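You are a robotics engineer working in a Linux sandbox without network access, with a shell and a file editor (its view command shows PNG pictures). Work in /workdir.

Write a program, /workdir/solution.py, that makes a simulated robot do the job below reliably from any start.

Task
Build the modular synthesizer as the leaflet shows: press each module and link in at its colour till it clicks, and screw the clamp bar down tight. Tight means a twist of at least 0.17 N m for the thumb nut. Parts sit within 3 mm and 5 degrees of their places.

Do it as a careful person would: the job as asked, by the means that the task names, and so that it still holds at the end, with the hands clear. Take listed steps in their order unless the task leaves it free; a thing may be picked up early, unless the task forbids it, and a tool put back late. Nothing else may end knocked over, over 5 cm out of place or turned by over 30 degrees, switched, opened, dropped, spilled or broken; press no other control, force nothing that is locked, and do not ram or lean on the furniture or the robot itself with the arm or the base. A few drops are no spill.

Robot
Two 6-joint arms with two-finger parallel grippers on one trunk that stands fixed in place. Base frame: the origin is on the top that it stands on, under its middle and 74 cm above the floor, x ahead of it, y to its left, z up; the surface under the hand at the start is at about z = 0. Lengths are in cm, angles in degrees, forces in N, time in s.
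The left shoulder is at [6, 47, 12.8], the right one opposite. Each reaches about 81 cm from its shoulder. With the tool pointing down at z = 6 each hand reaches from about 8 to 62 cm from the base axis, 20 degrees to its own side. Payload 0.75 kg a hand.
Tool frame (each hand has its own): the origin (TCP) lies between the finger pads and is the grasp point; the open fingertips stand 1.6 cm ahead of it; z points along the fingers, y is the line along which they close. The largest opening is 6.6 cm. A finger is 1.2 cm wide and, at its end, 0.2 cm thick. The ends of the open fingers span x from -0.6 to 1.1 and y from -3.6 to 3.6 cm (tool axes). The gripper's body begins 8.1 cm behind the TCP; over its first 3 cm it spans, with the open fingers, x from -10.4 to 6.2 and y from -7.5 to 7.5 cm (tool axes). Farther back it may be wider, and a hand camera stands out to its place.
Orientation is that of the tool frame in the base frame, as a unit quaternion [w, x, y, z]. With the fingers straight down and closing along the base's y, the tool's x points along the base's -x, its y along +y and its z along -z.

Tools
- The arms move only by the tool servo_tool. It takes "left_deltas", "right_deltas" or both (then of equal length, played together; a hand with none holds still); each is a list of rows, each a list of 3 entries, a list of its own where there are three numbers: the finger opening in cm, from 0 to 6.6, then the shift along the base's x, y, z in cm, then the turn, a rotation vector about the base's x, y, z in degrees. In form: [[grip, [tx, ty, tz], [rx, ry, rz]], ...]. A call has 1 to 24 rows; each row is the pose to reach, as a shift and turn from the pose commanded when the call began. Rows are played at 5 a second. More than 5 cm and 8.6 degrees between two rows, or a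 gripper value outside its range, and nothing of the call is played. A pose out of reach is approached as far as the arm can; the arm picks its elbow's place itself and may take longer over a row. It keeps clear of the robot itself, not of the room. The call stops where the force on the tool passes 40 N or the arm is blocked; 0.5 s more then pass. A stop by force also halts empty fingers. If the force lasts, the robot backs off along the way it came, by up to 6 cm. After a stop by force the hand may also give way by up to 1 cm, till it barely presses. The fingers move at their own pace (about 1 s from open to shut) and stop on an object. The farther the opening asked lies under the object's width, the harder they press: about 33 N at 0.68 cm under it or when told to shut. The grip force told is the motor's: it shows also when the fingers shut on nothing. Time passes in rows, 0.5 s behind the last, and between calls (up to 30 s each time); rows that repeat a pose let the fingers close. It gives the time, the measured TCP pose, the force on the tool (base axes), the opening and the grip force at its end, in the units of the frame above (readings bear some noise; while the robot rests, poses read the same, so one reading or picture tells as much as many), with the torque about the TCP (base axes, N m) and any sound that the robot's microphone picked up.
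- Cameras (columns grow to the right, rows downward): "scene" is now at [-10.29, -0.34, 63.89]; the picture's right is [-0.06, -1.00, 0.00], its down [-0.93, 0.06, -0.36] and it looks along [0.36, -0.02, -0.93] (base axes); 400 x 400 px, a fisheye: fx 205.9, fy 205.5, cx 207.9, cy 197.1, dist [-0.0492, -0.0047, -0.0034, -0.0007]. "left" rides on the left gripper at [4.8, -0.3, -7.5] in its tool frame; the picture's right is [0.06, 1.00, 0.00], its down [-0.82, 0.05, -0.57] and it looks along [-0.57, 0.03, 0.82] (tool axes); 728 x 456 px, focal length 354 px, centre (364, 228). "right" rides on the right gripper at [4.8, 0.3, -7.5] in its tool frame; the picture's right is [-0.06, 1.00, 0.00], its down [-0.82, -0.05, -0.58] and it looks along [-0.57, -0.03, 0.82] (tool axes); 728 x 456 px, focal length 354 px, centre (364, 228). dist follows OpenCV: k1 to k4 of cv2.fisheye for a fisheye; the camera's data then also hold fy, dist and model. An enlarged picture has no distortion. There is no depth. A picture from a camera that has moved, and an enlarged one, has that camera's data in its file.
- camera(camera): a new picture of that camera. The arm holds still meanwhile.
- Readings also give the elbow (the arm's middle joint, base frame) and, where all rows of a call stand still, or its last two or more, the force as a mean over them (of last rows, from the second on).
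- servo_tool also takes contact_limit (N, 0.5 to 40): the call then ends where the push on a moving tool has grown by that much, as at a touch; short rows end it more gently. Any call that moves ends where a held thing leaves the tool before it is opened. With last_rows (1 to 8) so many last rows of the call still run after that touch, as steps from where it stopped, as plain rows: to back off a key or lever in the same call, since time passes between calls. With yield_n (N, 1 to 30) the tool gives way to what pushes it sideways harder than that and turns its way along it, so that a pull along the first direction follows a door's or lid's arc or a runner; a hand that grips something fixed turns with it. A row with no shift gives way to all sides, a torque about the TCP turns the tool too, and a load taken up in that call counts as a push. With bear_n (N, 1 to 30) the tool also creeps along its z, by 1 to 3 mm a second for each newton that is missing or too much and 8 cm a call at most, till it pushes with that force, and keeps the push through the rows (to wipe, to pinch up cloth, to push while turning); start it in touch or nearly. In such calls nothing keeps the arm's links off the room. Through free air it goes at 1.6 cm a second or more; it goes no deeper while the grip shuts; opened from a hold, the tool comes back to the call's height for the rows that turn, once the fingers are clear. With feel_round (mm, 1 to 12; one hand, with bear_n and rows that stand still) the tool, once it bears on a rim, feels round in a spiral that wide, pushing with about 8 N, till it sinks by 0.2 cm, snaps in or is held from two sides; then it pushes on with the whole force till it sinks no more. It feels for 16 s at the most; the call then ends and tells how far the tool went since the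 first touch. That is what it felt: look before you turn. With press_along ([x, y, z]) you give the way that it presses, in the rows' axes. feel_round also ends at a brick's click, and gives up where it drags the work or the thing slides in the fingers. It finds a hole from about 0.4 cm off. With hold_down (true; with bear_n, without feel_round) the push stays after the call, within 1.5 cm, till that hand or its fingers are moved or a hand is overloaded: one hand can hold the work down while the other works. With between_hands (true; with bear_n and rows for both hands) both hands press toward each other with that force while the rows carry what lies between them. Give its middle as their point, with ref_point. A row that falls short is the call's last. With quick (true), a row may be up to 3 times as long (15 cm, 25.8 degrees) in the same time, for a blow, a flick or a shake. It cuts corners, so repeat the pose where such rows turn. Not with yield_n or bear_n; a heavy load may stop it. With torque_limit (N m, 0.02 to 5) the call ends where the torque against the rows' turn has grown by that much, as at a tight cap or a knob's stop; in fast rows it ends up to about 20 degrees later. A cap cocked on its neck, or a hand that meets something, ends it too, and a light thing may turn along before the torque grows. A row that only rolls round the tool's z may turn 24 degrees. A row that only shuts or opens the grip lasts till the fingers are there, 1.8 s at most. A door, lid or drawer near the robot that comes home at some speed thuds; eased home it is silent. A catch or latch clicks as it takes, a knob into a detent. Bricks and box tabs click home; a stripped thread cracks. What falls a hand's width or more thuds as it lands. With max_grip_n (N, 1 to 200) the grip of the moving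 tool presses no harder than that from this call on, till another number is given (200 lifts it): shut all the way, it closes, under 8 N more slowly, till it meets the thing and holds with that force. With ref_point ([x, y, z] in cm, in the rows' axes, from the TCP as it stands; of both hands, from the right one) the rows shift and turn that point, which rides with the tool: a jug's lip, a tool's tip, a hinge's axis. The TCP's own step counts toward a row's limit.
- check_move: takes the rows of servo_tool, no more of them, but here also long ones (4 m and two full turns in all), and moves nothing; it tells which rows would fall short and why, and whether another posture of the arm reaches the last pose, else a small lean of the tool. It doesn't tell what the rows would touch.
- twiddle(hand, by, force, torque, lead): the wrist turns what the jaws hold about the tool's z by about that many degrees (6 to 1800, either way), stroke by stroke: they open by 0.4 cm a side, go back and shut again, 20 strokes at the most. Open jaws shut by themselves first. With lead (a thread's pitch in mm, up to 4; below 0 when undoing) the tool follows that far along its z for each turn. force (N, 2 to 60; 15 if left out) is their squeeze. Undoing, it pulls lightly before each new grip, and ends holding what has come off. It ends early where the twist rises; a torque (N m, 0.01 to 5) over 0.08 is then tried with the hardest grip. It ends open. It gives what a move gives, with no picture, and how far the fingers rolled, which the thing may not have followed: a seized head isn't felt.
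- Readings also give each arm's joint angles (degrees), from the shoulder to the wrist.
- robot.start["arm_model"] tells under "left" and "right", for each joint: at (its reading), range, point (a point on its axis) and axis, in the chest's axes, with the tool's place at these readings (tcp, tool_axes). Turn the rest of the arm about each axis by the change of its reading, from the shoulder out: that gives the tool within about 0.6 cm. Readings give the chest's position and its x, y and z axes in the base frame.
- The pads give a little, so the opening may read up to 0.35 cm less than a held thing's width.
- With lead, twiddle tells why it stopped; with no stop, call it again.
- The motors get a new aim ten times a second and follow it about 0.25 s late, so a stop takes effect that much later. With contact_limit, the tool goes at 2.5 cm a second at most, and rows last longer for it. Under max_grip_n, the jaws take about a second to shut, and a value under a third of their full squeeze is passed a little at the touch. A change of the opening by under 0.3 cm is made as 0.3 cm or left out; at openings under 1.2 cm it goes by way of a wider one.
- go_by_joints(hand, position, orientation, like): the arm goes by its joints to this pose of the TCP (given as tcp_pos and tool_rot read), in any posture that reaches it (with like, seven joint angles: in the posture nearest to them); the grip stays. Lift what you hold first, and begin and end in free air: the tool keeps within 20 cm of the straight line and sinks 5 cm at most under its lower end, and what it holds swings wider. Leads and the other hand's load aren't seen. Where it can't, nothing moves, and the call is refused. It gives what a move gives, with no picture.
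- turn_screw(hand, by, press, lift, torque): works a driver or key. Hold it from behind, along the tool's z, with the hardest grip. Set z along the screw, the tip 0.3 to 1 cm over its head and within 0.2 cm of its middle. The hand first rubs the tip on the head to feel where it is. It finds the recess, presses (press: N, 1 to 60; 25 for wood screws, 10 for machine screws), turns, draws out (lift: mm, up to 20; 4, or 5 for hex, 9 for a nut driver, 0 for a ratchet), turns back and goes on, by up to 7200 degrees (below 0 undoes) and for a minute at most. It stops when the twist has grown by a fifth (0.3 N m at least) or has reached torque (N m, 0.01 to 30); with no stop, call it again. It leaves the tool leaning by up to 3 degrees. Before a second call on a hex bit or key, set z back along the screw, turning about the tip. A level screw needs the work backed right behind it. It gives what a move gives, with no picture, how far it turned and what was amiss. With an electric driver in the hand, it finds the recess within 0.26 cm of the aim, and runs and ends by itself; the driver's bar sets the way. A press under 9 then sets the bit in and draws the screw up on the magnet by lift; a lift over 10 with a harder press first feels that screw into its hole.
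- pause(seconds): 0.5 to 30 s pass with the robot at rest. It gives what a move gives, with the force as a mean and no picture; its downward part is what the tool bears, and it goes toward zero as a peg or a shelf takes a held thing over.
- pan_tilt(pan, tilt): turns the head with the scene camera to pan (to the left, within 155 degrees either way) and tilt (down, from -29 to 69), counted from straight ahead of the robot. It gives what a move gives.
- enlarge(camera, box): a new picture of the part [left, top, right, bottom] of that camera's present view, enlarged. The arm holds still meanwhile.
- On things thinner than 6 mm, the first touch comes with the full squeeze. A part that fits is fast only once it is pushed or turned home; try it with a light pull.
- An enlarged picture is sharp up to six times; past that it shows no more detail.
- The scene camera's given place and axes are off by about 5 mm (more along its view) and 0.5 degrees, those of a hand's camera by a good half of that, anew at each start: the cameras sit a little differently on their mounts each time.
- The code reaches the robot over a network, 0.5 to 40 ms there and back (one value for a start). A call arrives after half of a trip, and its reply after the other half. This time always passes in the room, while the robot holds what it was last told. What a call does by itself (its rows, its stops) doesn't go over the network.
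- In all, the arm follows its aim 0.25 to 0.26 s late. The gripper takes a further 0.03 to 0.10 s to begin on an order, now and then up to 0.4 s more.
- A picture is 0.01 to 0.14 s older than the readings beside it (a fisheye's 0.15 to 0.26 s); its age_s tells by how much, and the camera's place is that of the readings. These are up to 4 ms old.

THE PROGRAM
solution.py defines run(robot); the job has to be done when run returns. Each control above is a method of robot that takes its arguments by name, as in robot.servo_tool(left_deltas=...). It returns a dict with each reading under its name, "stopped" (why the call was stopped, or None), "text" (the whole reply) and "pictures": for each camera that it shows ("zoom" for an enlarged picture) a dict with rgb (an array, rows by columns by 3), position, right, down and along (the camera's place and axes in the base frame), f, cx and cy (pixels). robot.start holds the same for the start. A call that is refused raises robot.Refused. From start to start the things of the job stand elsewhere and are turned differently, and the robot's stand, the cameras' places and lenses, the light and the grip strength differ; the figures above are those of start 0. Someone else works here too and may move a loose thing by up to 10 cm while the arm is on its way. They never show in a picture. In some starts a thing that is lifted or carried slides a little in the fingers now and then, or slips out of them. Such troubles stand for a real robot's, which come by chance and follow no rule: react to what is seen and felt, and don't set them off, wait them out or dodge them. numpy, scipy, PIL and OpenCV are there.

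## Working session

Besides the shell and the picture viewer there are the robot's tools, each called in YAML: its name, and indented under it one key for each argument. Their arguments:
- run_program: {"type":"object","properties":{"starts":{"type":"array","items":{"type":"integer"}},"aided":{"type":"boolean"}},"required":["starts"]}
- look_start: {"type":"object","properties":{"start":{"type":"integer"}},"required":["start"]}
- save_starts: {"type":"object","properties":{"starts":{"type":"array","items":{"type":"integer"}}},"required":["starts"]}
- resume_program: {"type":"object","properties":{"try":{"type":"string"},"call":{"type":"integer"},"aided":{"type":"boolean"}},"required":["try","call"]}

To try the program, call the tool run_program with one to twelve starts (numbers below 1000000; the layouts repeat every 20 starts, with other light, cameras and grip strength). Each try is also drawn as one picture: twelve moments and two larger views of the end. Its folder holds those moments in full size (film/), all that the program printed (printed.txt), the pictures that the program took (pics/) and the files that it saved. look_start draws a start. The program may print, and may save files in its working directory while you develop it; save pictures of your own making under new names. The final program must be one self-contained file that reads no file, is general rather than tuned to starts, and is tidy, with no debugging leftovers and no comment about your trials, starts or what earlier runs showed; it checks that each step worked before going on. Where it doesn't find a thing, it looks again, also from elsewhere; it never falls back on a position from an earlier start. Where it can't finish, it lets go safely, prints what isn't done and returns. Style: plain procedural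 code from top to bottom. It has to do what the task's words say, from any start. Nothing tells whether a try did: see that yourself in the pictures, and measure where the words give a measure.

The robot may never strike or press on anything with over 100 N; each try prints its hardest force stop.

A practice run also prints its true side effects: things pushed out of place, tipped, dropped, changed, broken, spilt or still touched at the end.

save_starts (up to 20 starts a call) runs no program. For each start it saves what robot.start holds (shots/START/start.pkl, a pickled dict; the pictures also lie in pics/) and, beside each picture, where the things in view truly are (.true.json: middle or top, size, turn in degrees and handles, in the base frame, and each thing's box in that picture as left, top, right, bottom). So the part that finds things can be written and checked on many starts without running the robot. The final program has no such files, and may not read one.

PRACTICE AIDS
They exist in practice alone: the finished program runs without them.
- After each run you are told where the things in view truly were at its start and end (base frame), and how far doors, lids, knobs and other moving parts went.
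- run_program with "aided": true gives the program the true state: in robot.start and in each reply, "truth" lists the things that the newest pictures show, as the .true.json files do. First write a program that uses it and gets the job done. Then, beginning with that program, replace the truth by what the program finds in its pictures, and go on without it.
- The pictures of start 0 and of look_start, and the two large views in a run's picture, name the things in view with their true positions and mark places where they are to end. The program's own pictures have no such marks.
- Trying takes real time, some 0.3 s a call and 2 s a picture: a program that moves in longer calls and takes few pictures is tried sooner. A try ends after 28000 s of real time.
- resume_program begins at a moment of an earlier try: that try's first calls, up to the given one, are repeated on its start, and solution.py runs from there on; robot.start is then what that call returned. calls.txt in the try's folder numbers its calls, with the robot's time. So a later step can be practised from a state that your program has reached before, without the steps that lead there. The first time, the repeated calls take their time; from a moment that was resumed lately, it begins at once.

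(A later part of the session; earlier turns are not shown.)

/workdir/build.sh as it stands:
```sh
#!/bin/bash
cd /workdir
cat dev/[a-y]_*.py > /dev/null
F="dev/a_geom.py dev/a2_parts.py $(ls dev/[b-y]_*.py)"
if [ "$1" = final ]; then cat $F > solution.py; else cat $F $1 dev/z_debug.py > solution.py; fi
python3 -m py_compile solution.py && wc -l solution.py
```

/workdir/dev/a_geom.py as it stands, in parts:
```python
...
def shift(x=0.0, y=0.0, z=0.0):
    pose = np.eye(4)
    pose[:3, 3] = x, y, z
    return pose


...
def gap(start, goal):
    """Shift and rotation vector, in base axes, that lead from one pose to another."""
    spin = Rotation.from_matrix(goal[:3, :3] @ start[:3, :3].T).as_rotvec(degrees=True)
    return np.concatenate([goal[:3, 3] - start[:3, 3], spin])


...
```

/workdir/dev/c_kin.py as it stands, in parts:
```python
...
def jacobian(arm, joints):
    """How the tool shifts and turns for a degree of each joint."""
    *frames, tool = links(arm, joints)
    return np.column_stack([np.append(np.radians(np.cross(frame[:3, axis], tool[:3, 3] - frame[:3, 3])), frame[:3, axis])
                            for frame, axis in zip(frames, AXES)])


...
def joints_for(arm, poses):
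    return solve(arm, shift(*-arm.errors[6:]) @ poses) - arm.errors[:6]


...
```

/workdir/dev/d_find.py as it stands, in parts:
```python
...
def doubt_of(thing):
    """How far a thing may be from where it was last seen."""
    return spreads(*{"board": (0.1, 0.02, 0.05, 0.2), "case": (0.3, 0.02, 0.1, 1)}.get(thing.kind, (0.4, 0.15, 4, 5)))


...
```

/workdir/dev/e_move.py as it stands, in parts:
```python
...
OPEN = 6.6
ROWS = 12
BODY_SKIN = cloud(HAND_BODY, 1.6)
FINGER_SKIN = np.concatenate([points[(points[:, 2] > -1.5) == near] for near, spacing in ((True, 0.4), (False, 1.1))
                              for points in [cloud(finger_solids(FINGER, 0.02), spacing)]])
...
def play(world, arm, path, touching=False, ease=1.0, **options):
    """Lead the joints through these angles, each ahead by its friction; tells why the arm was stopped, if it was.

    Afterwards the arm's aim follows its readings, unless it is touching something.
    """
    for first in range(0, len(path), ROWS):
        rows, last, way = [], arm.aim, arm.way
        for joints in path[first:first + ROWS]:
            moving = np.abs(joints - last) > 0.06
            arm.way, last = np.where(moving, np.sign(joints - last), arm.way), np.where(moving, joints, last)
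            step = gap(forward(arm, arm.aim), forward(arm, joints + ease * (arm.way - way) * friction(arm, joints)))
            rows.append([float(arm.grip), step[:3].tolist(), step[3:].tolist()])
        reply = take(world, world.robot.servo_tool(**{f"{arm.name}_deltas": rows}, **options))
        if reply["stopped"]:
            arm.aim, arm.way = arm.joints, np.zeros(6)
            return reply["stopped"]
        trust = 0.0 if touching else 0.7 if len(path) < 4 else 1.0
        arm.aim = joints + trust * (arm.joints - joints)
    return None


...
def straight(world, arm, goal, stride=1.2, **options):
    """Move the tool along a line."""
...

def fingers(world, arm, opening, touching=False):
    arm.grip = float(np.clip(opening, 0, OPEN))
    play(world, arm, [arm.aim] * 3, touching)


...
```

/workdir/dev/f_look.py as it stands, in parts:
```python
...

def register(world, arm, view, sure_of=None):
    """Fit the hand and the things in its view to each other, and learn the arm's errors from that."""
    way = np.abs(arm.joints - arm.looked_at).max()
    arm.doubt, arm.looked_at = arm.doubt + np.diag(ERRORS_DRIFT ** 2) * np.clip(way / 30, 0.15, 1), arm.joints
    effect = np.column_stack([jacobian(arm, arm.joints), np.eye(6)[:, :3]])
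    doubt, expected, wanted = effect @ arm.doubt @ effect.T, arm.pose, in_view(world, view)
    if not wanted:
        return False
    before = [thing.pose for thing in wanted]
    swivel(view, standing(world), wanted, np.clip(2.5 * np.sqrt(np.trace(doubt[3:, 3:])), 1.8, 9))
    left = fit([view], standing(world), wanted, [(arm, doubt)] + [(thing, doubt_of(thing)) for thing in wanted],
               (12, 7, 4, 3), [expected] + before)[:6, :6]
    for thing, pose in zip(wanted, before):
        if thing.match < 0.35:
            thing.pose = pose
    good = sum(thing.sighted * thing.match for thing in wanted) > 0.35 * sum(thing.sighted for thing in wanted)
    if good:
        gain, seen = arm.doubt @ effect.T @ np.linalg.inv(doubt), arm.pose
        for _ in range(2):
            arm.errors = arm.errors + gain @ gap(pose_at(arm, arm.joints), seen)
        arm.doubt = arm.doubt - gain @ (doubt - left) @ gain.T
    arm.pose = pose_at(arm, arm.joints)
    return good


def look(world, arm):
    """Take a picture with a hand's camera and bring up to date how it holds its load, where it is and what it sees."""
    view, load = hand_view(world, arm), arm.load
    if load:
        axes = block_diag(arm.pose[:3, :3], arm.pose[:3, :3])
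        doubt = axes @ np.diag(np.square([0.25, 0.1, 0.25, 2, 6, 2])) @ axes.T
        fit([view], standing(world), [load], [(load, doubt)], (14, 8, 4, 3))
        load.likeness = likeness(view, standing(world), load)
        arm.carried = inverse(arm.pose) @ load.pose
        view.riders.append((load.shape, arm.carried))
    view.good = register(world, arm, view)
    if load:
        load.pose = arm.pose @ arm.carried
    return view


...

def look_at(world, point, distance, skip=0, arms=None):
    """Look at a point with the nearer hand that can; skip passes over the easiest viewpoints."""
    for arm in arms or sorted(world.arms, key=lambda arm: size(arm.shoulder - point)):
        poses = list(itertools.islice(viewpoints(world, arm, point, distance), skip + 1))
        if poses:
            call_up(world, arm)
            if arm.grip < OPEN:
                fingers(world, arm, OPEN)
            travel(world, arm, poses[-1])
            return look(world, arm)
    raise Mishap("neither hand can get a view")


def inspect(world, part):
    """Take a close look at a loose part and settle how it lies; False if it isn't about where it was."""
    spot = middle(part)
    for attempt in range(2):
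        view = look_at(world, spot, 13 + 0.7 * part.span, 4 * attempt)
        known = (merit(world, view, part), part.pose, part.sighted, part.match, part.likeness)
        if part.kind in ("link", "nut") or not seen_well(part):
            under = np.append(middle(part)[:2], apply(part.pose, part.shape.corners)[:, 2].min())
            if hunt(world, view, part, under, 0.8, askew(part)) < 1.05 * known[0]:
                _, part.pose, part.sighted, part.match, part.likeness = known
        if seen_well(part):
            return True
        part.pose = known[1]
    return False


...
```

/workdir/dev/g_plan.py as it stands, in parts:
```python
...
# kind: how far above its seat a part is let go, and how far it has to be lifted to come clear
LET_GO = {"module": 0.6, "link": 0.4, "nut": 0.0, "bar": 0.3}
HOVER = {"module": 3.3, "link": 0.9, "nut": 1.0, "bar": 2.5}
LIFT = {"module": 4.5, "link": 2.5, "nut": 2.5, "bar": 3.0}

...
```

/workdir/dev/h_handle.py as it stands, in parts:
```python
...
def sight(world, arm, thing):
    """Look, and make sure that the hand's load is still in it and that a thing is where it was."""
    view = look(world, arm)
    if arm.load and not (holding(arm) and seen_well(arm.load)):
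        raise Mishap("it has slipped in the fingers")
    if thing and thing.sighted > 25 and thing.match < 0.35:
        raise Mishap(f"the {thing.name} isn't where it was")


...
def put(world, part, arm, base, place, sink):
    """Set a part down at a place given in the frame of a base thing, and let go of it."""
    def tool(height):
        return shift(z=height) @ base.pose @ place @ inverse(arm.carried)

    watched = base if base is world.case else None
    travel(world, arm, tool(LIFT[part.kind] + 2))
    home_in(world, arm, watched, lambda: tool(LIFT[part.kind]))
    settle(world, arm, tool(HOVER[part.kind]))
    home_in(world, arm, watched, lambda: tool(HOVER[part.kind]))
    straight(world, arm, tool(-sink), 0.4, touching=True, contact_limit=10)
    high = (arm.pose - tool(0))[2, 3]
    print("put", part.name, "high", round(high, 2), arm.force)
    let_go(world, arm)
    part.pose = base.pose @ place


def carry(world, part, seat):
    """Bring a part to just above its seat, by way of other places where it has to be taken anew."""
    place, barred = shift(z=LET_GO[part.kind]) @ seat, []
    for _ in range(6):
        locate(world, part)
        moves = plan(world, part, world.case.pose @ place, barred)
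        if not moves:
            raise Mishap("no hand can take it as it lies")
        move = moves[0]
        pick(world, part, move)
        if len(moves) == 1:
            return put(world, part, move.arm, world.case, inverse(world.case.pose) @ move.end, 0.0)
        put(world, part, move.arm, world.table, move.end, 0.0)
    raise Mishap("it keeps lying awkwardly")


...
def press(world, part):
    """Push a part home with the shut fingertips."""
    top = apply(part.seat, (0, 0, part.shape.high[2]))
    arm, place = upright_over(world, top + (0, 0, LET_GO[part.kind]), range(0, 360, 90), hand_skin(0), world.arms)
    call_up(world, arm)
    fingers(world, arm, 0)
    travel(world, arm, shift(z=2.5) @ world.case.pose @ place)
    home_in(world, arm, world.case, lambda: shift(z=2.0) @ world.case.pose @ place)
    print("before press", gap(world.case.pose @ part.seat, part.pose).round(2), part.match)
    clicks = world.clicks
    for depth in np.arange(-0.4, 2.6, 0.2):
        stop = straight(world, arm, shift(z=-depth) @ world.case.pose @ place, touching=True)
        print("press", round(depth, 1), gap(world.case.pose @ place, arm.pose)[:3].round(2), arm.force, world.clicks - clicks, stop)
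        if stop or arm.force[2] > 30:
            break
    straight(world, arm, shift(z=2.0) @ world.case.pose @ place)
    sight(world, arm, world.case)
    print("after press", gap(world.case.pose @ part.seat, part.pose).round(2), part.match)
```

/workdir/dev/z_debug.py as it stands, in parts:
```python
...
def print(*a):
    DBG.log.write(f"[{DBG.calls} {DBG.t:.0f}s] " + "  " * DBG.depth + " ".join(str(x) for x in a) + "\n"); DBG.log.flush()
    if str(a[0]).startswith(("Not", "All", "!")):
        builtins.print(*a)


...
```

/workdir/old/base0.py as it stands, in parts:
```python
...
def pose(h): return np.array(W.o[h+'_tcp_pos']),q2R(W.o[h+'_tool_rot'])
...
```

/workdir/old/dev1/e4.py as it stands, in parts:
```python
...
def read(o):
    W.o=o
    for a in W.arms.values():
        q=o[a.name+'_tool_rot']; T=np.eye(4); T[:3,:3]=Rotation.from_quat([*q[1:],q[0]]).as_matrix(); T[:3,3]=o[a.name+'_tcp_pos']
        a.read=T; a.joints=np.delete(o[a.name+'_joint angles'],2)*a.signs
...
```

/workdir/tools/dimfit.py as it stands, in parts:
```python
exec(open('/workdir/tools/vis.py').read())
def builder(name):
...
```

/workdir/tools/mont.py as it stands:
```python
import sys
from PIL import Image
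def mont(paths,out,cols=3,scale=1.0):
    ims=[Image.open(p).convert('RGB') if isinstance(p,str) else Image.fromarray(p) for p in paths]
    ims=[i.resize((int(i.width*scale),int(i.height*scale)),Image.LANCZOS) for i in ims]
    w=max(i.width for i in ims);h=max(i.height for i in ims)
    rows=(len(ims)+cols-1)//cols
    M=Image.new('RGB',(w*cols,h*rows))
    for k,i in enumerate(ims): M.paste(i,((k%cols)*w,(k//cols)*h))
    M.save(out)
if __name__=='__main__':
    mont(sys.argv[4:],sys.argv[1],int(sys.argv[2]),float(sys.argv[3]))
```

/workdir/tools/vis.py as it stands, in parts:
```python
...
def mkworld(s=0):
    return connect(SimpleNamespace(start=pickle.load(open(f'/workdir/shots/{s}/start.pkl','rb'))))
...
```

```bash
cd /workdir; cat > tools/lg.sh <<'E'
#!/bin/bash
# lg.sh run from [width]
grep -v " park " /workdir/runs/$1*/log.txt | sed -n "/$2/,\$p" | sed -E 's/ err \[[^]]*\] \|/ |/; s/  +/ /g' | cut -c1-${3:-260}
E
chmod +x tools/lg.sh; tools/lg.sh 012 "put " | head -100
```

```text
[44 66s] put orange module right case 
[48 74s] look right True | orange module 293/0.65 err [ 0.12 -0.05 0.21] tilt 0/1 | carried [-0.04 0.03 -0.07 -1.08 -0.13 0.48] w 2.93 like 0.73
[50 75s] look right True | orange module 311/0.71 err [ 0.21 -0.22 0.13] tilt 0/1 | carried [-0.04 0.04 -0.06 -0.87 -0.16 0.52] w 2.93 like 0.77
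[52 77s] look right True | case 17/0.88 err [ 0.21 -0.15 -1.17] tilt 0/0; orange module 308/0.60 err [ 0.3 -0.13 0.05] tilt 0/1 | carried [-0.04 0.03 -0.05 -0.94 -0.12 0.5 ] w 2.93 like 0.76
[56 80s] look right True | orange module 307/0.62 err [ 0.26 -0.17 -0.01] tilt 0/1 | carried [-0.04 0.03 -0.05 -0.92 -0.13 0.51] w 2.93 like 0.77
[57 83s] put orange module high 1.0 [ 1.3 -1.1 8. ]
[57 83s] let_go right
[59 86s] press orange module
[67 104s] look left True | case 128/0.77 err [ 0.23 -0.1 -1.16] tilt 0/0; orange module 105/0.60 err [ 0.35 0.14 -0.84] tilt 9/1; purple module 138/0.30 err [0.17 0.17 0.09] tilt 3/0
[70 106s] look left True | case 126/0.78 err [ 0.23 -0.12 -1.16] tilt 0/0; orange module 124/0.60 err [ 0.44 0.08 -0.64] tilt 11/1; purple module 138/0.31 err [0.17 0.17 0.09] tilt 3/0
[70 106s] before press [ 0.14 -0.03 0.96 3.55 -10.75 -0.91] 0.5967741935483871
[71 108s] press -0.4 [ 0.07 -0.09 0.77] [ 2.3 -3.3 9.1] 0 None
[72 109s] press -0.2 [ 0.07 -0.12 0.76] [ 1.9 -3.2 9.8] 0 None
[73 110s] press 0.0 [ 0.07 -0.13 0.75] [ 1.4 -3.1 11. ] 0 None
[74 111s] press 0.2 [ 0.02 -0.15 0.72] [ 2. -2.4 13.8] 0 None
[75 112s] press 0.4 [ 0.03 -0.15 0.72] [ 0.8 0.7 15.9] 0 None
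[76 112s] press 0.6 [ 0.02 -0.15 0.72] [ 0.6 -1.3 17.1] 0 None
[77 113s] press 0.8 [ 0.03 -0.15 0.71] [ 0.9 -0.1 18.8] 0 None
[78 114s] press 1.0 [ 0.04 -0.16 0.71] [ 0.9 0.9 20.7] 0 None
[79 115s] press 1.2 [ 0.04 -0.17 0.69] [ 0.1 1.1 22.3] 0 None
[80 116s] press 1.4 [ 0.04 -0.17 0.69] [-0.6 2.8 25. ] 0 None
[81 117s] press 1.6 [ 0.05 -0.18 0.68] [-1.6 1.1 26.1] 0 None
[82 118s] press 1.8 [ 0.05 -0.19 0.68] [-1.5 2. 28.6] 0 None
[83 119s] press 2.0 [ 0.05 -0.19 0.67] [-1.1 2. 30.2] 0 None
[85 120s] look left True | case 120/0.86 err [ 0.27 -0.09 -1.16] tilt 0/0; orange module 100/0.78 err [ 0.47 -0.13 -0.47] tilt 8/3; purple module 148/0.35 err [ 0.23 0.1 -0.13] tilt 1/0
[85 120s] after press [ 0.15 -0.35 0.92 1.39 -7.89 1.31] 0.78
[85 120s] carry purple module 
[85 120s] locate purple module
[85 120s] inspect purple module
[88 125s] look left True | case 135/0.79 err [ 0.23 0.01 -1.16] tilt 0/0; orange module 60/0.53 err [ 0.21 -0.26 -0.43] tilt 5/3; purple module 214/0.83 err [0.26 0.08 0.05] tilt 0/0; white module 140/0.69 err [ 0.21 0.16 -0.06] tilt 1/0; right thumb nut 23/0.
[88 125s] plan l w1.2 l0 (0/0) from [34.56 19.98 4.6 ] t0 to [33.53 4.81 5.95]
[88 125s] pick purple module 
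[91 128s] look left True | case 41/0.85 err [ 0.24 0.08 -1.16] tilt 0/0; orange module 47/0.53 err [ 0.17 -0.2 -0.39] tilt 4/3; purple module 244/0.79 err [0.25 0.1 0.01] tilt 0/0; white module 131/0.58 err [ 0.25 0.1 -0.04] tilt 1/0; red link 28/0.86 err [-0.
[94 130s] look left True | case 38/0.63 err [ 0.23 0.1 -1.16] tilt 0/0; orange module 29/0.72 err [ 0.19 -0.17 -0.38] tilt 4/3; purple module 249/0.75 err [ 0.25 0.1 -0. ] tilt 0/0; white module 126/0.57 err [ 0.26 0.08 -0.04] tilt 1/0; yellow link 13/1.00 err
[99 136s] look left True | case 36/0.11 err [ 0.23 0.1 -1.16] tilt 0/0; orange module 58/0.52 err [ 0.19 -0.13 -0.32] tilt 4/3; white module 141/0.51 err [ 0.23 0.19 -0.15] tilt 1/0; red link 28/0.93 err [-0.19 0.01 0.09] tilt 90/90; purple module 209/0.67 err
[99 136s] put purple module left case 
[101 139s] look left True | case 94/0.78 err [ 0.31 -0.01 -1.16] tilt 0/0; orange module 94/0.67 err [ 0.37 0.14 -0.26] tilt 5/3; pink module 84/0.52 err [ 0.28 -0.02 0.01] tilt 0/0; purple module 208/0.63 err [0.36 0.02 0.07] tilt 1/1 | carried [ 0.06 0.02 0.
[106 144s] look left True | case 119/0.81 err [ 0.33 0.04 -1.16] tilt 0/0; orange module 89/0.71 err [ 0.45 0.17 -0.22] tilt 7/3; pink module 39/0.67 err [ 0.33 0.04 -0.01] tilt 1/0; purple module 210/0.67 err [0.31 0.07 0.11] tilt 1/1 | carried [ 0.06 0.02 0.
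[113 150s] look left True | case 118/0.77 err [ 0.34 0.06 -1.16] tilt 0/0; orange module 98/0.70 err [ 0.47 0.16 -0.2 ] tilt 7/3; pink module 34/0.59 err [ 0.34 0.11 -0.02] tilt 1/0; purple module 209/0.65 err [0.37 0.04 0.11] tilt 0/1 | carried [ 0.06 0.01 0.
[114 153s] reply servo_tool stopped in row 10 (left hand): the force on the tool changed by as much as was asked; the commanded pose now lies on the row's line, as far along as the tool got ["left joints allow a turn about the tool's z of: [50.0, -290.0]", "st
[114 153s] put purple module high 1.08 [-2.7 5.4 -3.7]
[114 153s] let_go left
[116 155s] press purple module
[119 158s] look left True | case 143/0.80 err [ 0.34 0.1 -1.16] tilt 0/0; orange module 96/0.74 err [ 0.41 0.17 -0.17] tilt 6/3; purple module 131/0.57 err [ 0.44 -0.08 -0.82] tilt 8/0; pink module 48/0.69 err [ 0.31 0.11 -0.05] tilt 0/0
[125 163s] look left True | case 141/0.79 err [ 0.34 0.07 -1.16] tilt 0/0; orange module 105/0.72 err [ 0.4 0.14 -0.15] tilt 6/3; purple module 142/0.63 err [ 0.61 -0.08 -0.62] tilt 11/0; pink module 45/0.64 err [ 0.32 0.07 -0.06] tilt 0/0
[125 163s] before press [ 0.18 -0.24 0.99 -1.63 -10.87 1.29] 0.6267605633802817
[126 164s] press -0.4 [-0.02 -0.1 0.82] [ 3.9 -7.2 11.3] 0 None
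[127 165s] press -0.2 [-0.02 -0.12 0.81] [ 3. -4.8 11.4] 0 None
[128 166s] press 0.0 [-0.03 -0.15 0.78] [ 2.4 -3.4 13.6] 0 None
[129 167s] press 0.2 [-0.04 -0.15 0.78] [ 2.8 -3.3 14.8] 0 None
[130 168s] press 0.4 [-0.06 -0.15 0.77] [ 2.2 -4.2 15.7] 0 None
[131 169s] press 0.6 [-0.07 -0.17 0.76] [ 2.2 -3.1 17.4] 0 None
[132 170s] press 0.8 [-0.07 -0.18 0.74] [ 1.5 -1.8 18. ] 0 None
[133 171s] press 1.0 [-0.07 -0.18 0.74] [ 0.2 -1.8 19.6] 0 None
[134 172s] press 1.2 [-0.07 -0.19 0.73] [ 1.4 -1.3 21.3] 0 None
[135 173s] press 1.4 [-0.07 -0.2 0.72] [-1.5 2.6 22.8] 0 None
[136 174s] press 1.6 [-0.05 -0.23 0.72] [-0.1 2. 24.5] 0 None
[137 175s] press 1.8 [-0.05 -0.24 0.71] [-1. 3.5 28.3] 0 None
[138 176s] press 2.0 [-0.04 -0.26 0.71] [-1.6 3.5 28.8] 0 None
[139 176s] press 2.2 [-0.04 -0.27 0.7 ] [-1.4 3. 31.3] 0 None
[141 178s] look left True | case 134/0.86 err [ 0.36 0.08 -1.16] tilt 0/0; orange module 95/0.73 err [ 0.4 0.16 -0.16] tilt 6/3; purple module 119/0.70 err [ 0.59 -0.04 -0.49] tilt 9/3; pink module 41/0.71 err [ 0.32 0.07 -0.07] tilt 0/0
[141 178s] after press [ 0.15 -0.34 0.92 1.6 -9.06 1.59] 0.6974789915966386
[141 178s] carry white module 
[141 178s] locate white module
[141 178s] inspect white module
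[144 183s] look left True | case 43/0.91 err [ 0.14 -0.01 -1.17] tilt 0/0; white module 214/0.87 err [0.22 0.04 0.03] tilt 0/0; left thumb nut 19/0.89 err [0.08 0.11 0.18] tilt 3/0; right thumb nut 19/0.95 err [0.09 0.14 0.19] tilt 4/0; blue link 34/0.85 err [
[144 183s] plan l w1.2 l0 (0/0) from [34.52 28.45 4.58] t0 to [33.44 0.99 5.93]
[144 183s] pick white module 
[147 188s] look left True | case 21/0.43 err [ 0.14 0.04 -1.17] tilt 0/0; white module 223/0.83 err [0.25 0.05 0.08] tilt 0/0; blue link 42/0.86 err [ 0.05 0.23 -0. ] tilt 89/90; red link 13/0.85 err [-0.1 -0.01 0.06] tilt 89/90
[152 193s] look left True | case 23/0.52 err [ 0.14 0.03 -1.17] tilt 0/0; white module 168/0.74 err [0.22 0.11 0.02] tilt 1/1 | carried [-0.01 0. -0.02 0.25 -0.25 0.2 ] w 1.13 like 0.97
[152 193s] put white module left case 
[155 198s] look left True | case 61/0.90 err [ 0.14 0.02 -1.16] tilt 0/0; orange module 112/0.78 err [ 0.43 0.16 -0.19] tilt 5/3; purple module 102/0.67 err [ 0.55 0.28 -0.6 ] tilt 9/3; pink module 160/0.47 err [ 0.33 -0.1 -0.12] tilt 1/0; white module 168/0.7
[159 201s] look left True | case 82/0.71 err [ 0.32 0.02 -1.16] tilt 0/0; orange module 98/0.60 err [ 0.37 0.18 -0.21] tilt 5/3; purple module 99/0.64 err [ 0.39 0.27 -0.53] tilt 7/3; pink module 119/0.55 err [ 0.25 -0.07 -0.11] tilt 1/0; left thumb nut 12/1.0
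[162 204s] look left True | case 85/0.71 err [ 0.34 0.02 -1.16] tilt 0/0; orange module 98/0.61 err [ 0.39 0.2 -0.24] tilt 5/3; purple module 108/0.61 err [ 0.44 0.25 -0.48] tilt 7/3; pink module 114/0.54 err [ 0.28 -0.05 -0.09] tilt 1/0; white module 167/0.77
[164 205s] look left True | case 83/0.71 err [ 0.33 0.04 -1.16] tilt 0/0; orange module 95/0.59 err [ 0.4 0.23 -0.25] tilt 6/3; purple module 120/0.56 err [ 0.41 0.19 -0.32] tilt 6/3; pink module 86/0.64 err [ 0.25 -0.07 -0.12] tilt 0/0; left thumb nut 17/1.00
[165 208s] reply servo_tool stopped in row 10 (left hand): the force on the tool changed by as much as was asked; the commanded pose now lies on the row's line, as far along as the tool got ["left joints allow a turn about the tool's z of: [50.0, -290.0]", "st
[165 208s] put white module high 0.97 [-3.7 6.6 -2.6]
[165 208s] let_go left
[167 211s] press white module
[170 213s] look left True | case 110/0.66 err [ 0.33 0.08 -1.17] tilt 0/0; orange module 105/0.60 err [ 0.39 0.23 -0.24] tilt 6/3; purple module 120/0.60 err [ 0.39 0.18 -0.26] tilt 6/3; white module 104/0.76 err [ 0.38 -0.09 -0.63] tilt 6/0; pink module 116/0
[170 213s] before press [ 0.02 -0.16 0.89 -1.64 -5.37 1.15] 0.7596153846153846
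[171 214s] press -0.4 [ 0.19 -0.02 0.81] [ 1.5 -2.3 5.9] 0 None
[172 215s] press -0.2 [ 0.2 -0.1 0.76] [ 4. -7.9 9.4] 0 None
[173 216s] press 0.0 [ 0.2 -0.12 0.72] [ 5.2 -8.1 10.9] 0 None
[174 217s] press 0.2 [ 0.2 -0.13 0.71] [ 4.1 -8.1 12.7] 0 None
[175 218s] press 0.4 [ 0.19 -0.16 0.71] [ 4.6 -6.1 13.4] 0 None
[176 219s] press 0.6 [ 0.17 -0.17 0.69] [ 4.6 -5.6 14. ] 0 None
[177 220s] press 0.8 [ 0.17 -0.17 0.69] [ 3.7 -5.4 15.7] 0 None
[178 221s] press 1.0 [ 0.17 -0.18 0.67] [ 3.1 -4.1 17.5] 0 None
[179 222s] press 1.2 [ 0.17 -0.18 0.67] [ 1.7 -2.2 17.8] 0 None
[180 223s] press 1.4 [ 0.18 -0.18 0.67] [ 1.9 -1.7 19. ] 0 None
[181 224s] press 1.6 [ 0.18 -0.19 0.66] [ 2. -1.5 21. ] 0 None
[182 225s] press 1.8 [ 0.18 -0.2 0.65] [ 0.9 -1. 22.4] 0 None
[183 226s] press 2.0 [ 0.22 -0.19 0.63] [ 2.3 -1.5 22.8] 0 None
[184 226s] press 2.2 [ 0.22 -0.19 0.62] [ 0.5 -1.2 25.3] 0 None
[185 227s] press 2.4 [ 0.23 -0.2 0.61] [ 1.4 -0.9 27.6] 0 None
[187 229s] look left True | case 106/0.70 err [ 0.34 0.17 -1.17] tilt 0/0; orange module 105/0.66 err [ 0.37 0.18 -0.17] tilt 5/3; purple module 118/0.72 err [ 0.34 0.15 -0.14] tilt 5/3; white module 95/0.86 err [ 0.41 -0.02 -0.36] tilt 4/2; pink module 134/0.
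[187 229s] after press [ 0.04 -0.21 0.96 1.31 -4.31 0.97] 0.8631578947368421
[187 229s] carry pink module 
[187 229s] locate pink module
```

```bash
cd /workdir; tools/lg.sh 012 "put  pink" 200 | head -60; cd runs/012_start2; python3 /workdir/tools/mont.py /workdir/view/a.png 2 1 L0070.jpg L0085.jpg L0113.jpg L0141.jpg L0187.jpg $(ls L*.jpg | tail -1)
```

```text
[204 257s] put pink module right case 
[206 260s] look right True | case 40/1.00 err [ 0.15 0.16 -1.17] tilt 0/0; orange module 79/0.58 err [ 0.21 0.18 -0.13] tilt 3/3; purple module 124/0.65 err [ 0.24 0.16 -0.17] tilt 3/3; white module 5
[212 266s] settle left [-0.11 0.08 -0.06 0.02 0.15 0.07] [2.4 3.8 0. ]
[213 266s] look right True | case 28/1.00 err [ 0.15 0.16 -1.17] tilt 0/0; orange module 58/0.41 err [ 0.06 0.14 -0.12] tilt 3/3; purple module 94/0.60 err [ 0.26 0.14 -0.17] tilt 3/3; white module 87
[218 270s] look right True | case 22/1.00 err [ 0.15 0.15 -1.17] tilt 0/0; orange module 30/0.27 err [ 0.06 0.14 -0.12] tilt 3/3; purple module 100/0.59 err [ 0.24 0.13 -0.15] tilt 3/3; white module 9
[219 272s] reply servo_tool stopped in row 2 (right hand): the force on the tool changed by as much as was asked; the commanded pose now lies on the row's line, as far along as the tool got ["right jo
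[219 272s] put pink module high 2.72 [ 4.7 7.6 -0.8]
[219 272s] let_go right
[221 275s] press pink module
[224 278s] look right True | case 31/1.00 err [ 0.15 0.21 -1.18] tilt 0/0; orange module 69/0.39 err [ 0.05 0.17 -0.11] tilt 3/3; purple module 105/0.51 err [ 0.24 0.13 -0.14] tilt 3/3; white module 8
[227 280s] look right True | case 23/1.00 err [ 0.15 0.18 -1.18] tilt 0/0; orange module 41/0.32 err [ 0.05 0.17 -0.11] tilt 3/3; purple module 102/0.55 err [ 0.24 0.08 -0.09] tilt 3/3; white module 8
[227 280s] before press [ 0.22 -0.23 0.79 -2.69 -0.87 0.14] 0.4772727272727273
[228 282s] press -0.4 [-0.14 0.11 0.8 ] [ 5. 9. 11.2] 0 None
[229 282s] press -0.2 [-0.14 0.11 0.8 ] [ 2.4 6.4 12.1] 0 None
[230 283s] press 0.0 [-0.14 0.13 0.79] [ 2.4 5.3 13.2] 0 None
[231 284s] press 0.2 [-0.14 0.15 0.78] [ 2.8 5.2 12.6] 0 None
[232 285s] press 0.4 [-0.14 0.15 0.78] [ 1.7 4.4 14.8] 0 None
[233 286s] press 0.6 [-0.15 0.15 0.73] [ 1.5 4.1 15.7] 0 None
[234 287s] press 0.8 [-0.16 0.16 0.72] [ 0.9 4.1 17.6] 0 None
[235 288s] press 1.0 [-0.16 0.16 0.72] [-0.2 3.4 18.8] 0 None
[236 289s] press 1.2 [-0.16 0.16 0.71] [ 0.5 1.8 19.6] 0 None
[237 290s] press 1.4 [-0.16 0.17 0.7 ] [-1. 1.6 21.4] 0 None
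[238 291s] press 1.6 [-0.15 0.18 0.68] [-2.5 -0.2 23. ] 0 None
[239 292s] press 1.8 [-0.13 0.2 0.48] [-0.3 2.7 23.5] 0 None
[240 293s] press 2.0 [-0.13 0.22 0.47] [-0.9 1.4 26.6] 0 None
[241 294s] press 2.2 [-0.15 0.24 0.34] [-1.4 1.1 20.7] 0 None
[242 295s] press 2.4 [-0.3 0.42 -0.46] [-0.6 2.7 18.3] 0 None
[244 296s] look right True | case 23/1.00 err [ 0.05 0.07 -1.18] tilt 0/0; orange module 37/0.30 err [ 0.05 0.17 -0.11] tilt 3/3; purple module 96/0.59 err [ 0.25 0.13 -0.13] tilt 2/2; white module 11
[244 296s] after press [ 0.15 0.23 0.79 1.79 -2.34 -1.02] 0.5463917525773195
[247 305s] ! calls 247 cpu 27
```

View /workdir/view/a.png

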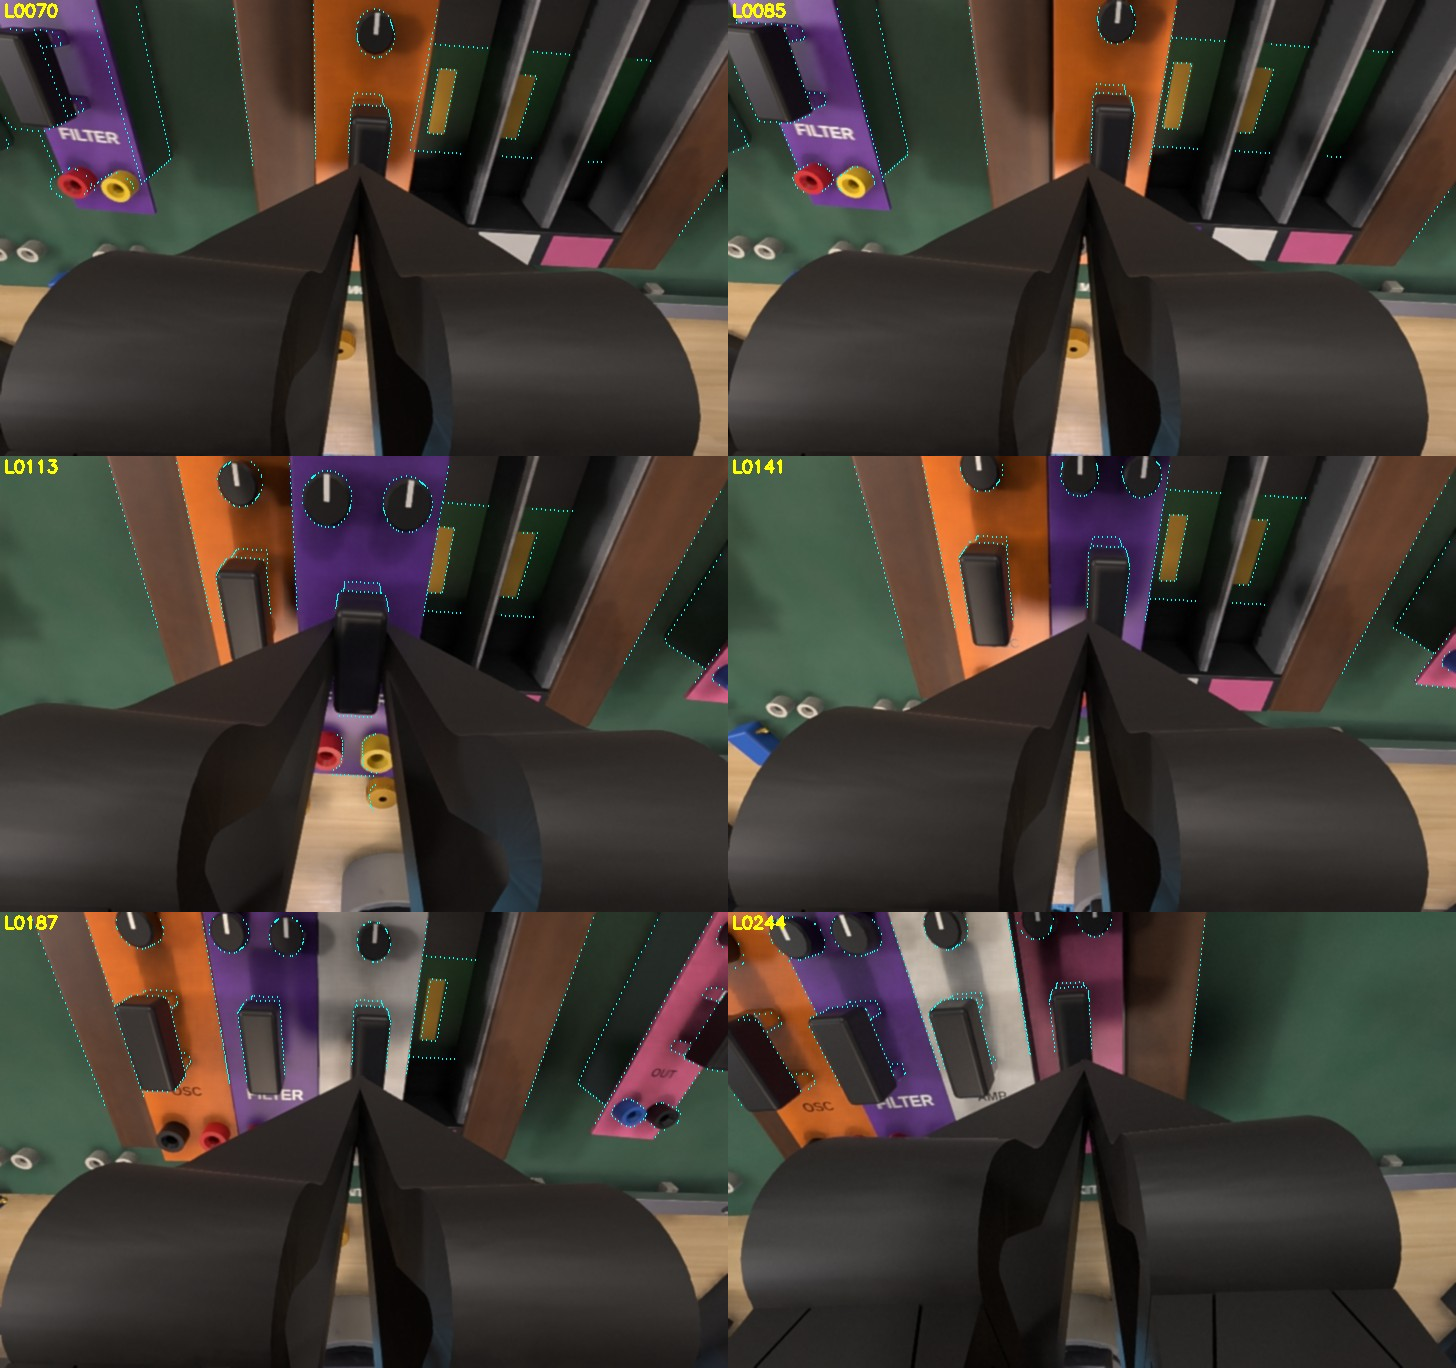

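```bash
cd /workdir; python3 - <<'E'
exec(open('tools/vis.py').read())
import re
w=mkworld(2); rows={}
for l in open('runs/012_start2/moves.txt'):
    n=int(l[1:l.index(']')]); A=[np.array(x.split(),float) for x in re.findall(r'\[([-\d. e+]+)\]',l)[1:]]
    rows[n]=(w.arms[l.split()[1]=='r'],A)
for a,b in ((72,83),(127,139),(173,185),(229,238)):
    arm=rows[a][0]; ns=range(a,b+1)
    L=np.array([rows[n][1][2] for n in ns]); F=np.array([rows[n][1][4] for n in ns]); t=np.linspace(0,1,len(L))
    dL=np.polyfit(t,L,1)[0]; dF=np.polyfit(t,F,1)[0]; q=rows[b][1][0]
    J=jacobian(arm,q)*180/np.pi/100; 
    tau=-(J[:3].T@dF+ (J[3:]*np.pi/180*100).T@np.cross([0,0,-.016],dF))
    print(q,dF,dL,tau,tau/np.radians(dL))
E
```

```text
[-56.82  22.79  81.67   2.86  71.75 122.03] [-3.57  5.63 20.46] [ 0.08  2.23  0.59 -0.06 -1.12 -0.01] [-0.11  9.47  4.28 -0.19 -1.17 -0.01] [-79.19 243.73 414.46 177.55  59.5   36.53]
[-58.8   29.54  70.72   1.89  76.36 120.81] [-5.01  9.16 19.11] [ 0.1   2.07  0.96 -0.04 -1.36 -0.02] [-0.3   9.3   3.06 -0.21 -2.02 -0.01] [-170.75  256.91  182.33  318.65   84.98   15.24]
[-60.79  36.68  58.63   2.24  80.61 117.89] [-4.33  7.92 15.7 ] [ 0.03  2.19  0.47 -0.06 -0.8   0.28] [-0.11  8.13  2.72 -0.13 -1.72 -0.01] [-242.82  212.52  328.34  128.64  122.74   -1.15]
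[  58.3    33.18   64.2     1.17   80.77 -122.33] [-4.67 -5.74 11.15] [-0.01  1.77  0.17 -0.08 -0.41 -0.06] [-0.53  5.51  1.52 -0.25 -1.51 -0.  ] [4252.95  178.51  527.79  185.18  211.02    2.86]
```

```bash
cd /workdir; python3 - <<'E'
p='dev/e_move.py'; s=open(p).read()
s=s.replace('''            moving = np.abs(joints - last) > 0.06
''','''            moving = (np.abs(joints - last) > 0.06) & (ease > 0)
''')
s=s.replace('''def fingers(''','''def lower(world, arm, tool, start, end):
    """Sink from one height over a tool pose to another, or till something holds the tool up; tells the height reached."""
    for height in np.linspace(start, end, int((start - end) / 0.35) + 2)[1:]:
        stopped = straight(world, arm, shift(z=height) @ tool, touching=True)
        reached = arm.pose[2, 3] - tool[2, 3]
        if stopped or reached > height + 0.5:
            break
    return reached


def bear_down(world, arm, tool, force):
    """Aim the soft joints so far past a tool pose that they push straight down with this force."""
    joints = joints_for(arm, shift(z=arm.pose[2, 3] - tool[2, 3]) @ tool)
    torques = np.degrees(jacobian(arm, joints)[2]) / 100 * -force
    return play(world, arm, [joints + np.degrees(torques / STIFFNESS)] * 2, touching=True, ease=0.0)


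def fingers(''')
s=s.replace("ROWS = 12\n","ROWS = 12\nSTIFFNESS = np.array([50, 260, 230, 30, 70, 11])  # of the joints, in N m a radian\n")
open(p,'w').write(s)

p='dev/g_plan.py'; s=open(p).read()
s=s.replace('LET_GO = {"module": 0.6,','LET_GO = {"module": 1.4,').replace('HOVER = {"module": 3.3','HOVER = {"module": 2.6').replace('LIFT = {"module": 4.5','LIFT = {"module": 4.0')
open(p,'w').write(s)

p='dev/d_find.py'; s=open(p).read()
s=s.replace('"case": (0.3, 0.02, 0.1, 1)','"case": (0.15, 0.02, 0.1, 0.5)')
open(p,'w').write(s)

p='dev/f_look.py'; s=open(p).read()
s=s.replace("def register(world, arm, view, sure_of=None):","def register(world, arm, view, focus):")
s=s.replace("        if thing.match < 0.35:\n            thing.pose = pose","        if thing.match < 0.35 or not (thing is focus or thing is world.case):\n            thing.pose = pose")
s=s.replace("def look(world, arm):","def look(world, arm, focus=None):").replace("register(world, arm, view)\n","register(world, arm, view, focus)\n")
s=s.replace("def look_at(world, point, distance, skip=0, arms=None):","def look_at(world, point, distance, skip=0, arms=None, focus=None):").replace("            return look(world, arm)","            return look(world, arm, focus)")
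s=s.replace("look_at(world, spot, 13 + 0.7 * part.span, 4 * attempt)","look_at(world, spot, 13 + 0.7 * part.span, 4 * attempt, focus=part)")
open(p,'w').write(s)

p='dev/h_handle.py'; s=open(p).read()
s=s.replace("view = look(world, arm)\n","look(world, arm, thing)\n")
s=s.replace('''    straight(world, arm, tool(-sink), 0.4, touching=True, contact_limit=10)
    high = (arm.pose - tool(0))[2, 3]
''','''    high = lower(world, arm, tool(0), HOVER[part.kind], -sink)
''')
s=s.replace("move.end, 0.0)","move.end, 0.5)")
a=s.index("    clicks = world.clicks")
s=s[:a]+'''    clicks, tool = world.clicks, world.case.pose @ place
    print("touch at", lower(world, arm, tool, 2.0, -LET_GO[part.kind] - 0.5), arm.force)
    for force in list(range(6, 33, 3)) + [32] * 6:
        stop = bear_down(world, arm, tool, force)
        print("press", force, gap(tool, arm.pose)[:3].round(2), arm.force, world.clicks - clicks, stop)
        if stop or world.clicks > clicks:
            break
    straight(world, arm, shift(z=2.0) @ world.case.pose @ place)
    part.pose = world.case.pose @ part.seat
    sight(world, arm, part)
    print("after press", gap(world.case.pose @ part.seat, part.pose).round(2), part.match)
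'''
s=s.replace('''    print("before press", gap(world.case.pose @ part.seat, part.pose).round(2), part.match)\n''','')
open(p,'w').write(s)
E
./build.sh
```

```text
1533 solution.py
```

run_program:
  starts: [2]
  aided: true

```text
start 2: the program ran to its end; ended at 219 s after 183 calls; force stops 0; side effects: none; picture: runs/013_start2/film.png
truly, at the start (base frame, cm): synthesizer case middle [33.3, 2.9, 4.5], turned -90.0 degrees; clamp bar middle [20.8, -17.6, 2.4], turned -90.0 degrees; orange oscillator module middle [32.8, -30.5, 2.8], turned -64.0 degrees; purple filter module middle [34.3, 19.9, 4.1], turned -92.0 degrees; white amplifier module middle [34.3, 28.4, 4.1], turned -88.0 degrees; pink output module middle [34.3, -14.1, 4.1], turned -93.0 degrees; thumb nut middle [13.4, 9.1, 0.8], turned -69.0 degrees; thumb nut middle [15.1, 2.1, 0.8], turned -45.0 degrees; red shorting link middle [7.6, 21.3, 0.6], turned -63.0 degrees; yellow shorting link middle [12.9, 15.5, 0.6], turned -111.0 degrees; blue shorting link middle [19.1, 26.8, 1.7], turned -161.0 degrees; yellow kids t-shirt middle [31.2, 47.7, 2.7], its own corners (two of the hem, then the upper outer ends) [[24.3, 49.2, 0.1], [37.8, 58.7, 0.7], [38.8, 45.0, 0.2], [31.0, 46.4, 0.1]], the middle of its top edge [37.4, 44.9, 0.6], 20% lying open; synthesizer kit board middle [30.8, 2.9, 1.0], turned -90.0 degrees; stickers stock case middle [73.5, -25.0, 4.0], turned 0.0 degrees; synthesizer leaflet middle [53.9, 2.9, 13.3], turned -90.0 degrees
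truly, at the end (base frame, cm): synthesizer case middle [33.3, 2.9, 4.5], turned -90.0 degrees; clamp bar middle [20.8, -17.6, 2.4], turned -90.0 degrees; orange oscillator module middle [33.3, 8.5, 4.9], turned -90.0 degrees; purple filter module middle [33.3, 4.8, 4.9], turned -90.0 degrees; white amplifier module middle [31.8, 20.6, 4.1], turned -88.0 degrees; pink output module middle [34.3, -14.1, 4.1], turned -93.0 degrees; red shorting link middle [7.6, 21.3, 0.6], turned -63.0 degrees; yellow shorting link middle [12.9, 15.5, 0.6], turned -111.0 degrees; blue shorting link middle [19.1, 26.8, 1.7], turned -161.0 degrees; yellow kids t-shirt middle [31.2, 47.7, 2.7], its own corners (two of the hem, then the upper outer ends) [[24.3, 49.2, 0.1], [37.8, 58.7, 0.7], [38.8, 45.0, 0.2], [31.0, 46.4, 0.1]], the middle of its top edge [37.4, 44.9, 0.6], 20% lying open; synthesizer kit board middle [30.8, 2.9, 1.0], turned -90.0 degrees; synthesizer leaflet middle [53.9, 2.9, 13.3], turned -90.0 degrees
!    1530, in run
   1420, in run
   1317, in carry
   1267, in pick
   1254, in home_in
   1244, in sight
<run_path>.Mishap: the white module isn't where it was

! calls 183 cpu 20
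```

```bash
cd /workdir; tools/lg.sh 013 "put " 220 | grep -v look | head -120
```

```text
[46 68s] put orange module right case 
[67 90s] put orange module high 1.75 [-0.4 -1.5 6.2]
[67 90s] let_go right
[69 93s] press orange module
[86 120s] touch at 0.25116800999940025 [ 2.2 -2.1 5.3]
[87 120s] press 6 [ 0.09 -0.03 0.17] [0.6 1.1 7.6] 0 None
[88 122s] press 9 [0.06 0.03 0.03] [0.5 0.4 8.7] 0 None
[89 122s] press 12 [ 0.15 0.05 -0.18] [ 0.3 3.3 12. ] 0 None
[90 123s] press 15 [ 0.18 0.13 -0.47] [ 2.5 -2. 14. ] 0 None
[91 124s] press 18 [ 0.23 0.17 -1.17] [ 5.3 -4.9 13.9] 0 None
[92 125s] press 21 [ 0.26 0.1 -1.42] [ 5.4 -5.2 22.7] 0 None
[93 126s] press 24 [ 0.26 0.1 -1.42] [ 5.4 -5.9 26.5] 0 None
[94 127s] press 27 [ 0.27 0.1 -1.43] [ 4.1 -2.1 29. ] 0 None
[95 128s] press 30 [ 0.26 0.1 -1.43] [ 1.1 0.7 28.8] 0 None
[96 129s] press 32 [ 0.26 0.1 -1.43] [ 5.1 -6.2 34.6] 0 None
[97 130s] press 32 [ 0.26 0.1 -1.43] [ 5.41 -5.53 34.34] 0 None
[98 131s] press 32 [ 0.26 0.1 -1.43] [ 5.11 -5.02 34.19] 0 None
[99 132s] press 32 [ 0.26 0.1 -1.43] [ 4.92 -5.15 34.17] 0 None
[100 133s] press 32 [ 0.26 0.1 -1.43] [ 4.6 -4.85 33.85] 0 None
[101 134s] press 32 [ 0.26 0.1 -1.43] [ 4.67 -4.53 33.74] 0 None
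[103 136s] after press [ 0.06 -0.11 -0.04 0.37 -1.62 0.05] 0.7777777777777778
[103 136s] carry purple module 
[103 136s] locate purple module
[103 136s] inspect purple module
[106 140s] plan l w1.2 l0 (0/0) from [34.56 19.98 4.64] t0 to [33.49 4.81 6.75]
[106 140s] pick purple module 
[121 155s] put purple module left case 
[142 176s] put purple module high 0.77 [0.8 0.1 6.4]
[142 176s] let_go left
[144 178s] press purple module
[160 193s] touch at -0.00679526150895704 [ 3.6 -5.8 11.7]
[161 194s] press 6 [ 0.06 -0.39 -0.03] [ 2.4 -3.8 10.7] 0 None
[162 195s] press 9 [-0. -0.17 -0.12] [-2.4 5.5 10.2] 0 None
[163 196s] press 12 [ 0.02 -0.22 -0.17] [ 3.1 -4. 16.4] 0 None
[164 197s] press 15 [ 0.04 -0.2 -0.28] [ 0.1 1.3 16.9] 0 None
[165 198s] press 18 [ 0.03 -0.17 -0.57] [ 4.1 -4.5 19.4] 0 None
[166 198s] press 21 [ 0.06 -0.08 -1.14] [ 3. -4.5 21.1] 0 None
[167 199s] press 24 [ 0.06 -0.14 -1.44] [ 3.1 -3.4 25.5] 0 None
[168 200s] press 27 [ 0.06 -0.18 -1.46] [ 4.4 -5.8 33.4] 0 None
[169 201s] press 30 [ 0.06 -0.18 -1.46] [ 2.7 -0.9 33.9] 0 None
[170 202s] press 32 [ 0.06 -0.18 -1.46] [ 1.7 -1.6 34.7] 0 None
[171 203s] press 32 [ 0.06 -0.18 -1.46] [ 2.32 -1.67 35.13] 0 None
[172 204s] press 32 [ 0.06 -0.18 -1.46] [ 2.55 -1.56 34.95] 0 None
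[173 205s] press 32 [ 0.05 -0.18 -1.46] [ 1.94 -1.48 35.15] 0 None
[174 206s] press 32 [ 0.05 -0.18 -1.46] [ 2.12 -1.47 34.94] 0 None
[175 207s] press 32 [ 0.05 -0.18 -1.46] [ 2. -1.2 35.03] 0 None
[177 209s] after press [ 0.01 -0.1 -0.01 0.09 -1.07 0.49] 0.6288659793814433
[177 209s] carry white module 
[177 209s] locate white module
[177 209s] inspect white module
[180 214s] plan l w1.2 l0 (0/0) from [34.56 28.49 4.61] t0 to [33.4 1. 6.74]
[180 214s] pick white module 
[183 218s] MISHAP the white module isn't where it was
[183 218s] MISHAP the white module isn't where it was
[183 218s] ! 1530, in run
 1420, in run
 1317, in carry
 1267, in pick
 1254, in home_in
 1244, in sight
<run_path>.Mishap: the white module isn't where it was

[183 218s] ! calls 183 cpu 20
```

```bash
cd /workdir; grep -E "^\[(9[0-4]|16[5-8])\]" runs/013_start2/moves.txt | cut -c1-400; grep -v '\[\]$' runs/013_start2/moves.txt | cut -c150-500 | head; sed -n 90,93p runs/013_start2/calls.txt
```

```text
[90] l n2 q [-56.4   24.13  80.3    2.82  74.09 121.83] want [-0.12  1.67  0.94 -0.39  0.4   0.12] left [-0.15  1.47  0.68 -0.53  0.66  0.26] = [-0.6   0.37 -1.56  2.07  1.97 -0.24] F [ 2.5 -2.  14. ] w 0.0  []
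[91] l n2 q [-56.31  24.86  80.49   2.79  73.74 121.79] want [-0.15  1.93  1.24 -0.57  0.18  0.26] left [-0.24  1.19  1.05 -0.54  0.53  0.3 ] = [-0.75  0.45 -1.51  2.04  1.97 -0.37] F [ 5.3 -4.9 13.9] w 0.0  []
[92] l n2 q [-56.26  24.84  81.02   2.64  72.78 121.85] want [-0.24  1.87  2.06 -0.58 -0.61  0.3 ] left [-0.29  1.89  1.53 -0.43  0.35  0.24] = [-0.89  0.66 -2.3   2.92  2.43 -0.39] F [ 5.4 -5.2 22.7] w 0.0  ['heard: snap']
[93] l n2 q [-56.23  24.78  81.12   2.58  72.65 121.89] want [-0.29  2.34  2.02 -0.48 -0.05  0.24] left [-0.32  2.4   1.92 -0.41  0.09  0.2 ] = [-1.    0.79 -2.91  3.46  2.77 -0.39] F [ 5.4 -5.9 26.5] w 0.0  []
[94] l n2 q [-56.24  24.68  81.31   2.61  72.4  121.85] want [-0.32  2.71  2.14 -0.46  0.1   0.2 ] left [-0.3   2.81  1.95 -0.5   0.34  0.23] = [-1.1   0.91 -3.25  4.    3.22 -0.37] F [ 4.1 -2.1 29. ] w 0.0  []
[165] l n2 q [-58.82  30.82  69.47   2.23  78.02 119.95] want [ 0.18  1.92  1.49 -0.48  0.44  0.29] left [ 0.17  1.87  1.   -0.49  0.97  0.3 ] = [-0.49  0.77 -2.15  3.05  2.4  -0.  ] F [ 4.1 -4.5 19.4] w 0.0  []
[166] l n2 q [-58.7   31.16  69.99   2.16  77.47 119.94] want [ 0.17  2.32  1.59 -0.52  0.49  0.3 ] left [ 0.06  1.98  1.07 -0.44  1.05  0.32] = [-0.61  0.81 -2.27  3.28  2.5  -0.13] F [ 3.  -4.5 21.1] w 0.0  []
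[167] l n2 q [-58.71  31.32  70.3    2.1   76.9  119.92] want [ 0.06  2.55  1.99 -0.48  0.12  0.32] left [ 0.07  2.38  1.69 -0.43  0.68  0.34] = [-0.72  1.02 -2.93  3.86  2.83 -0.14] F [ 3.1 -3.4 25.5] w 0.0  ['heard: snap']
[168] l n2 q [-58.74  31.4   70.2    2.1   76.92 119.9 ] want [ 0.07  2.84  2.27 -0.46  0.2   0.34] left [ 0.09  2.76  2.37 -0.46  0.18  0.36] = [-0.82  1.2  -3.6   4.32  3.16 -0.15] F [ 4.4 -5.8 33.4] w 0.0  []
9  0.66 -2.3   2.92  2.43 -0.39] F [ 5.4 -5.2 22.7] w 0.0  ['heard: snap']
72  1.02 -2.93  3.86  2.83 -0.14] F [ 3.1 -3.4 25.5] w 0.0  ['heard: snap']
90 123.3 s servo_tool
91 124.2 s servo_tool
92 125.2 s servo_tool
93 126.1 s servo_tool
```

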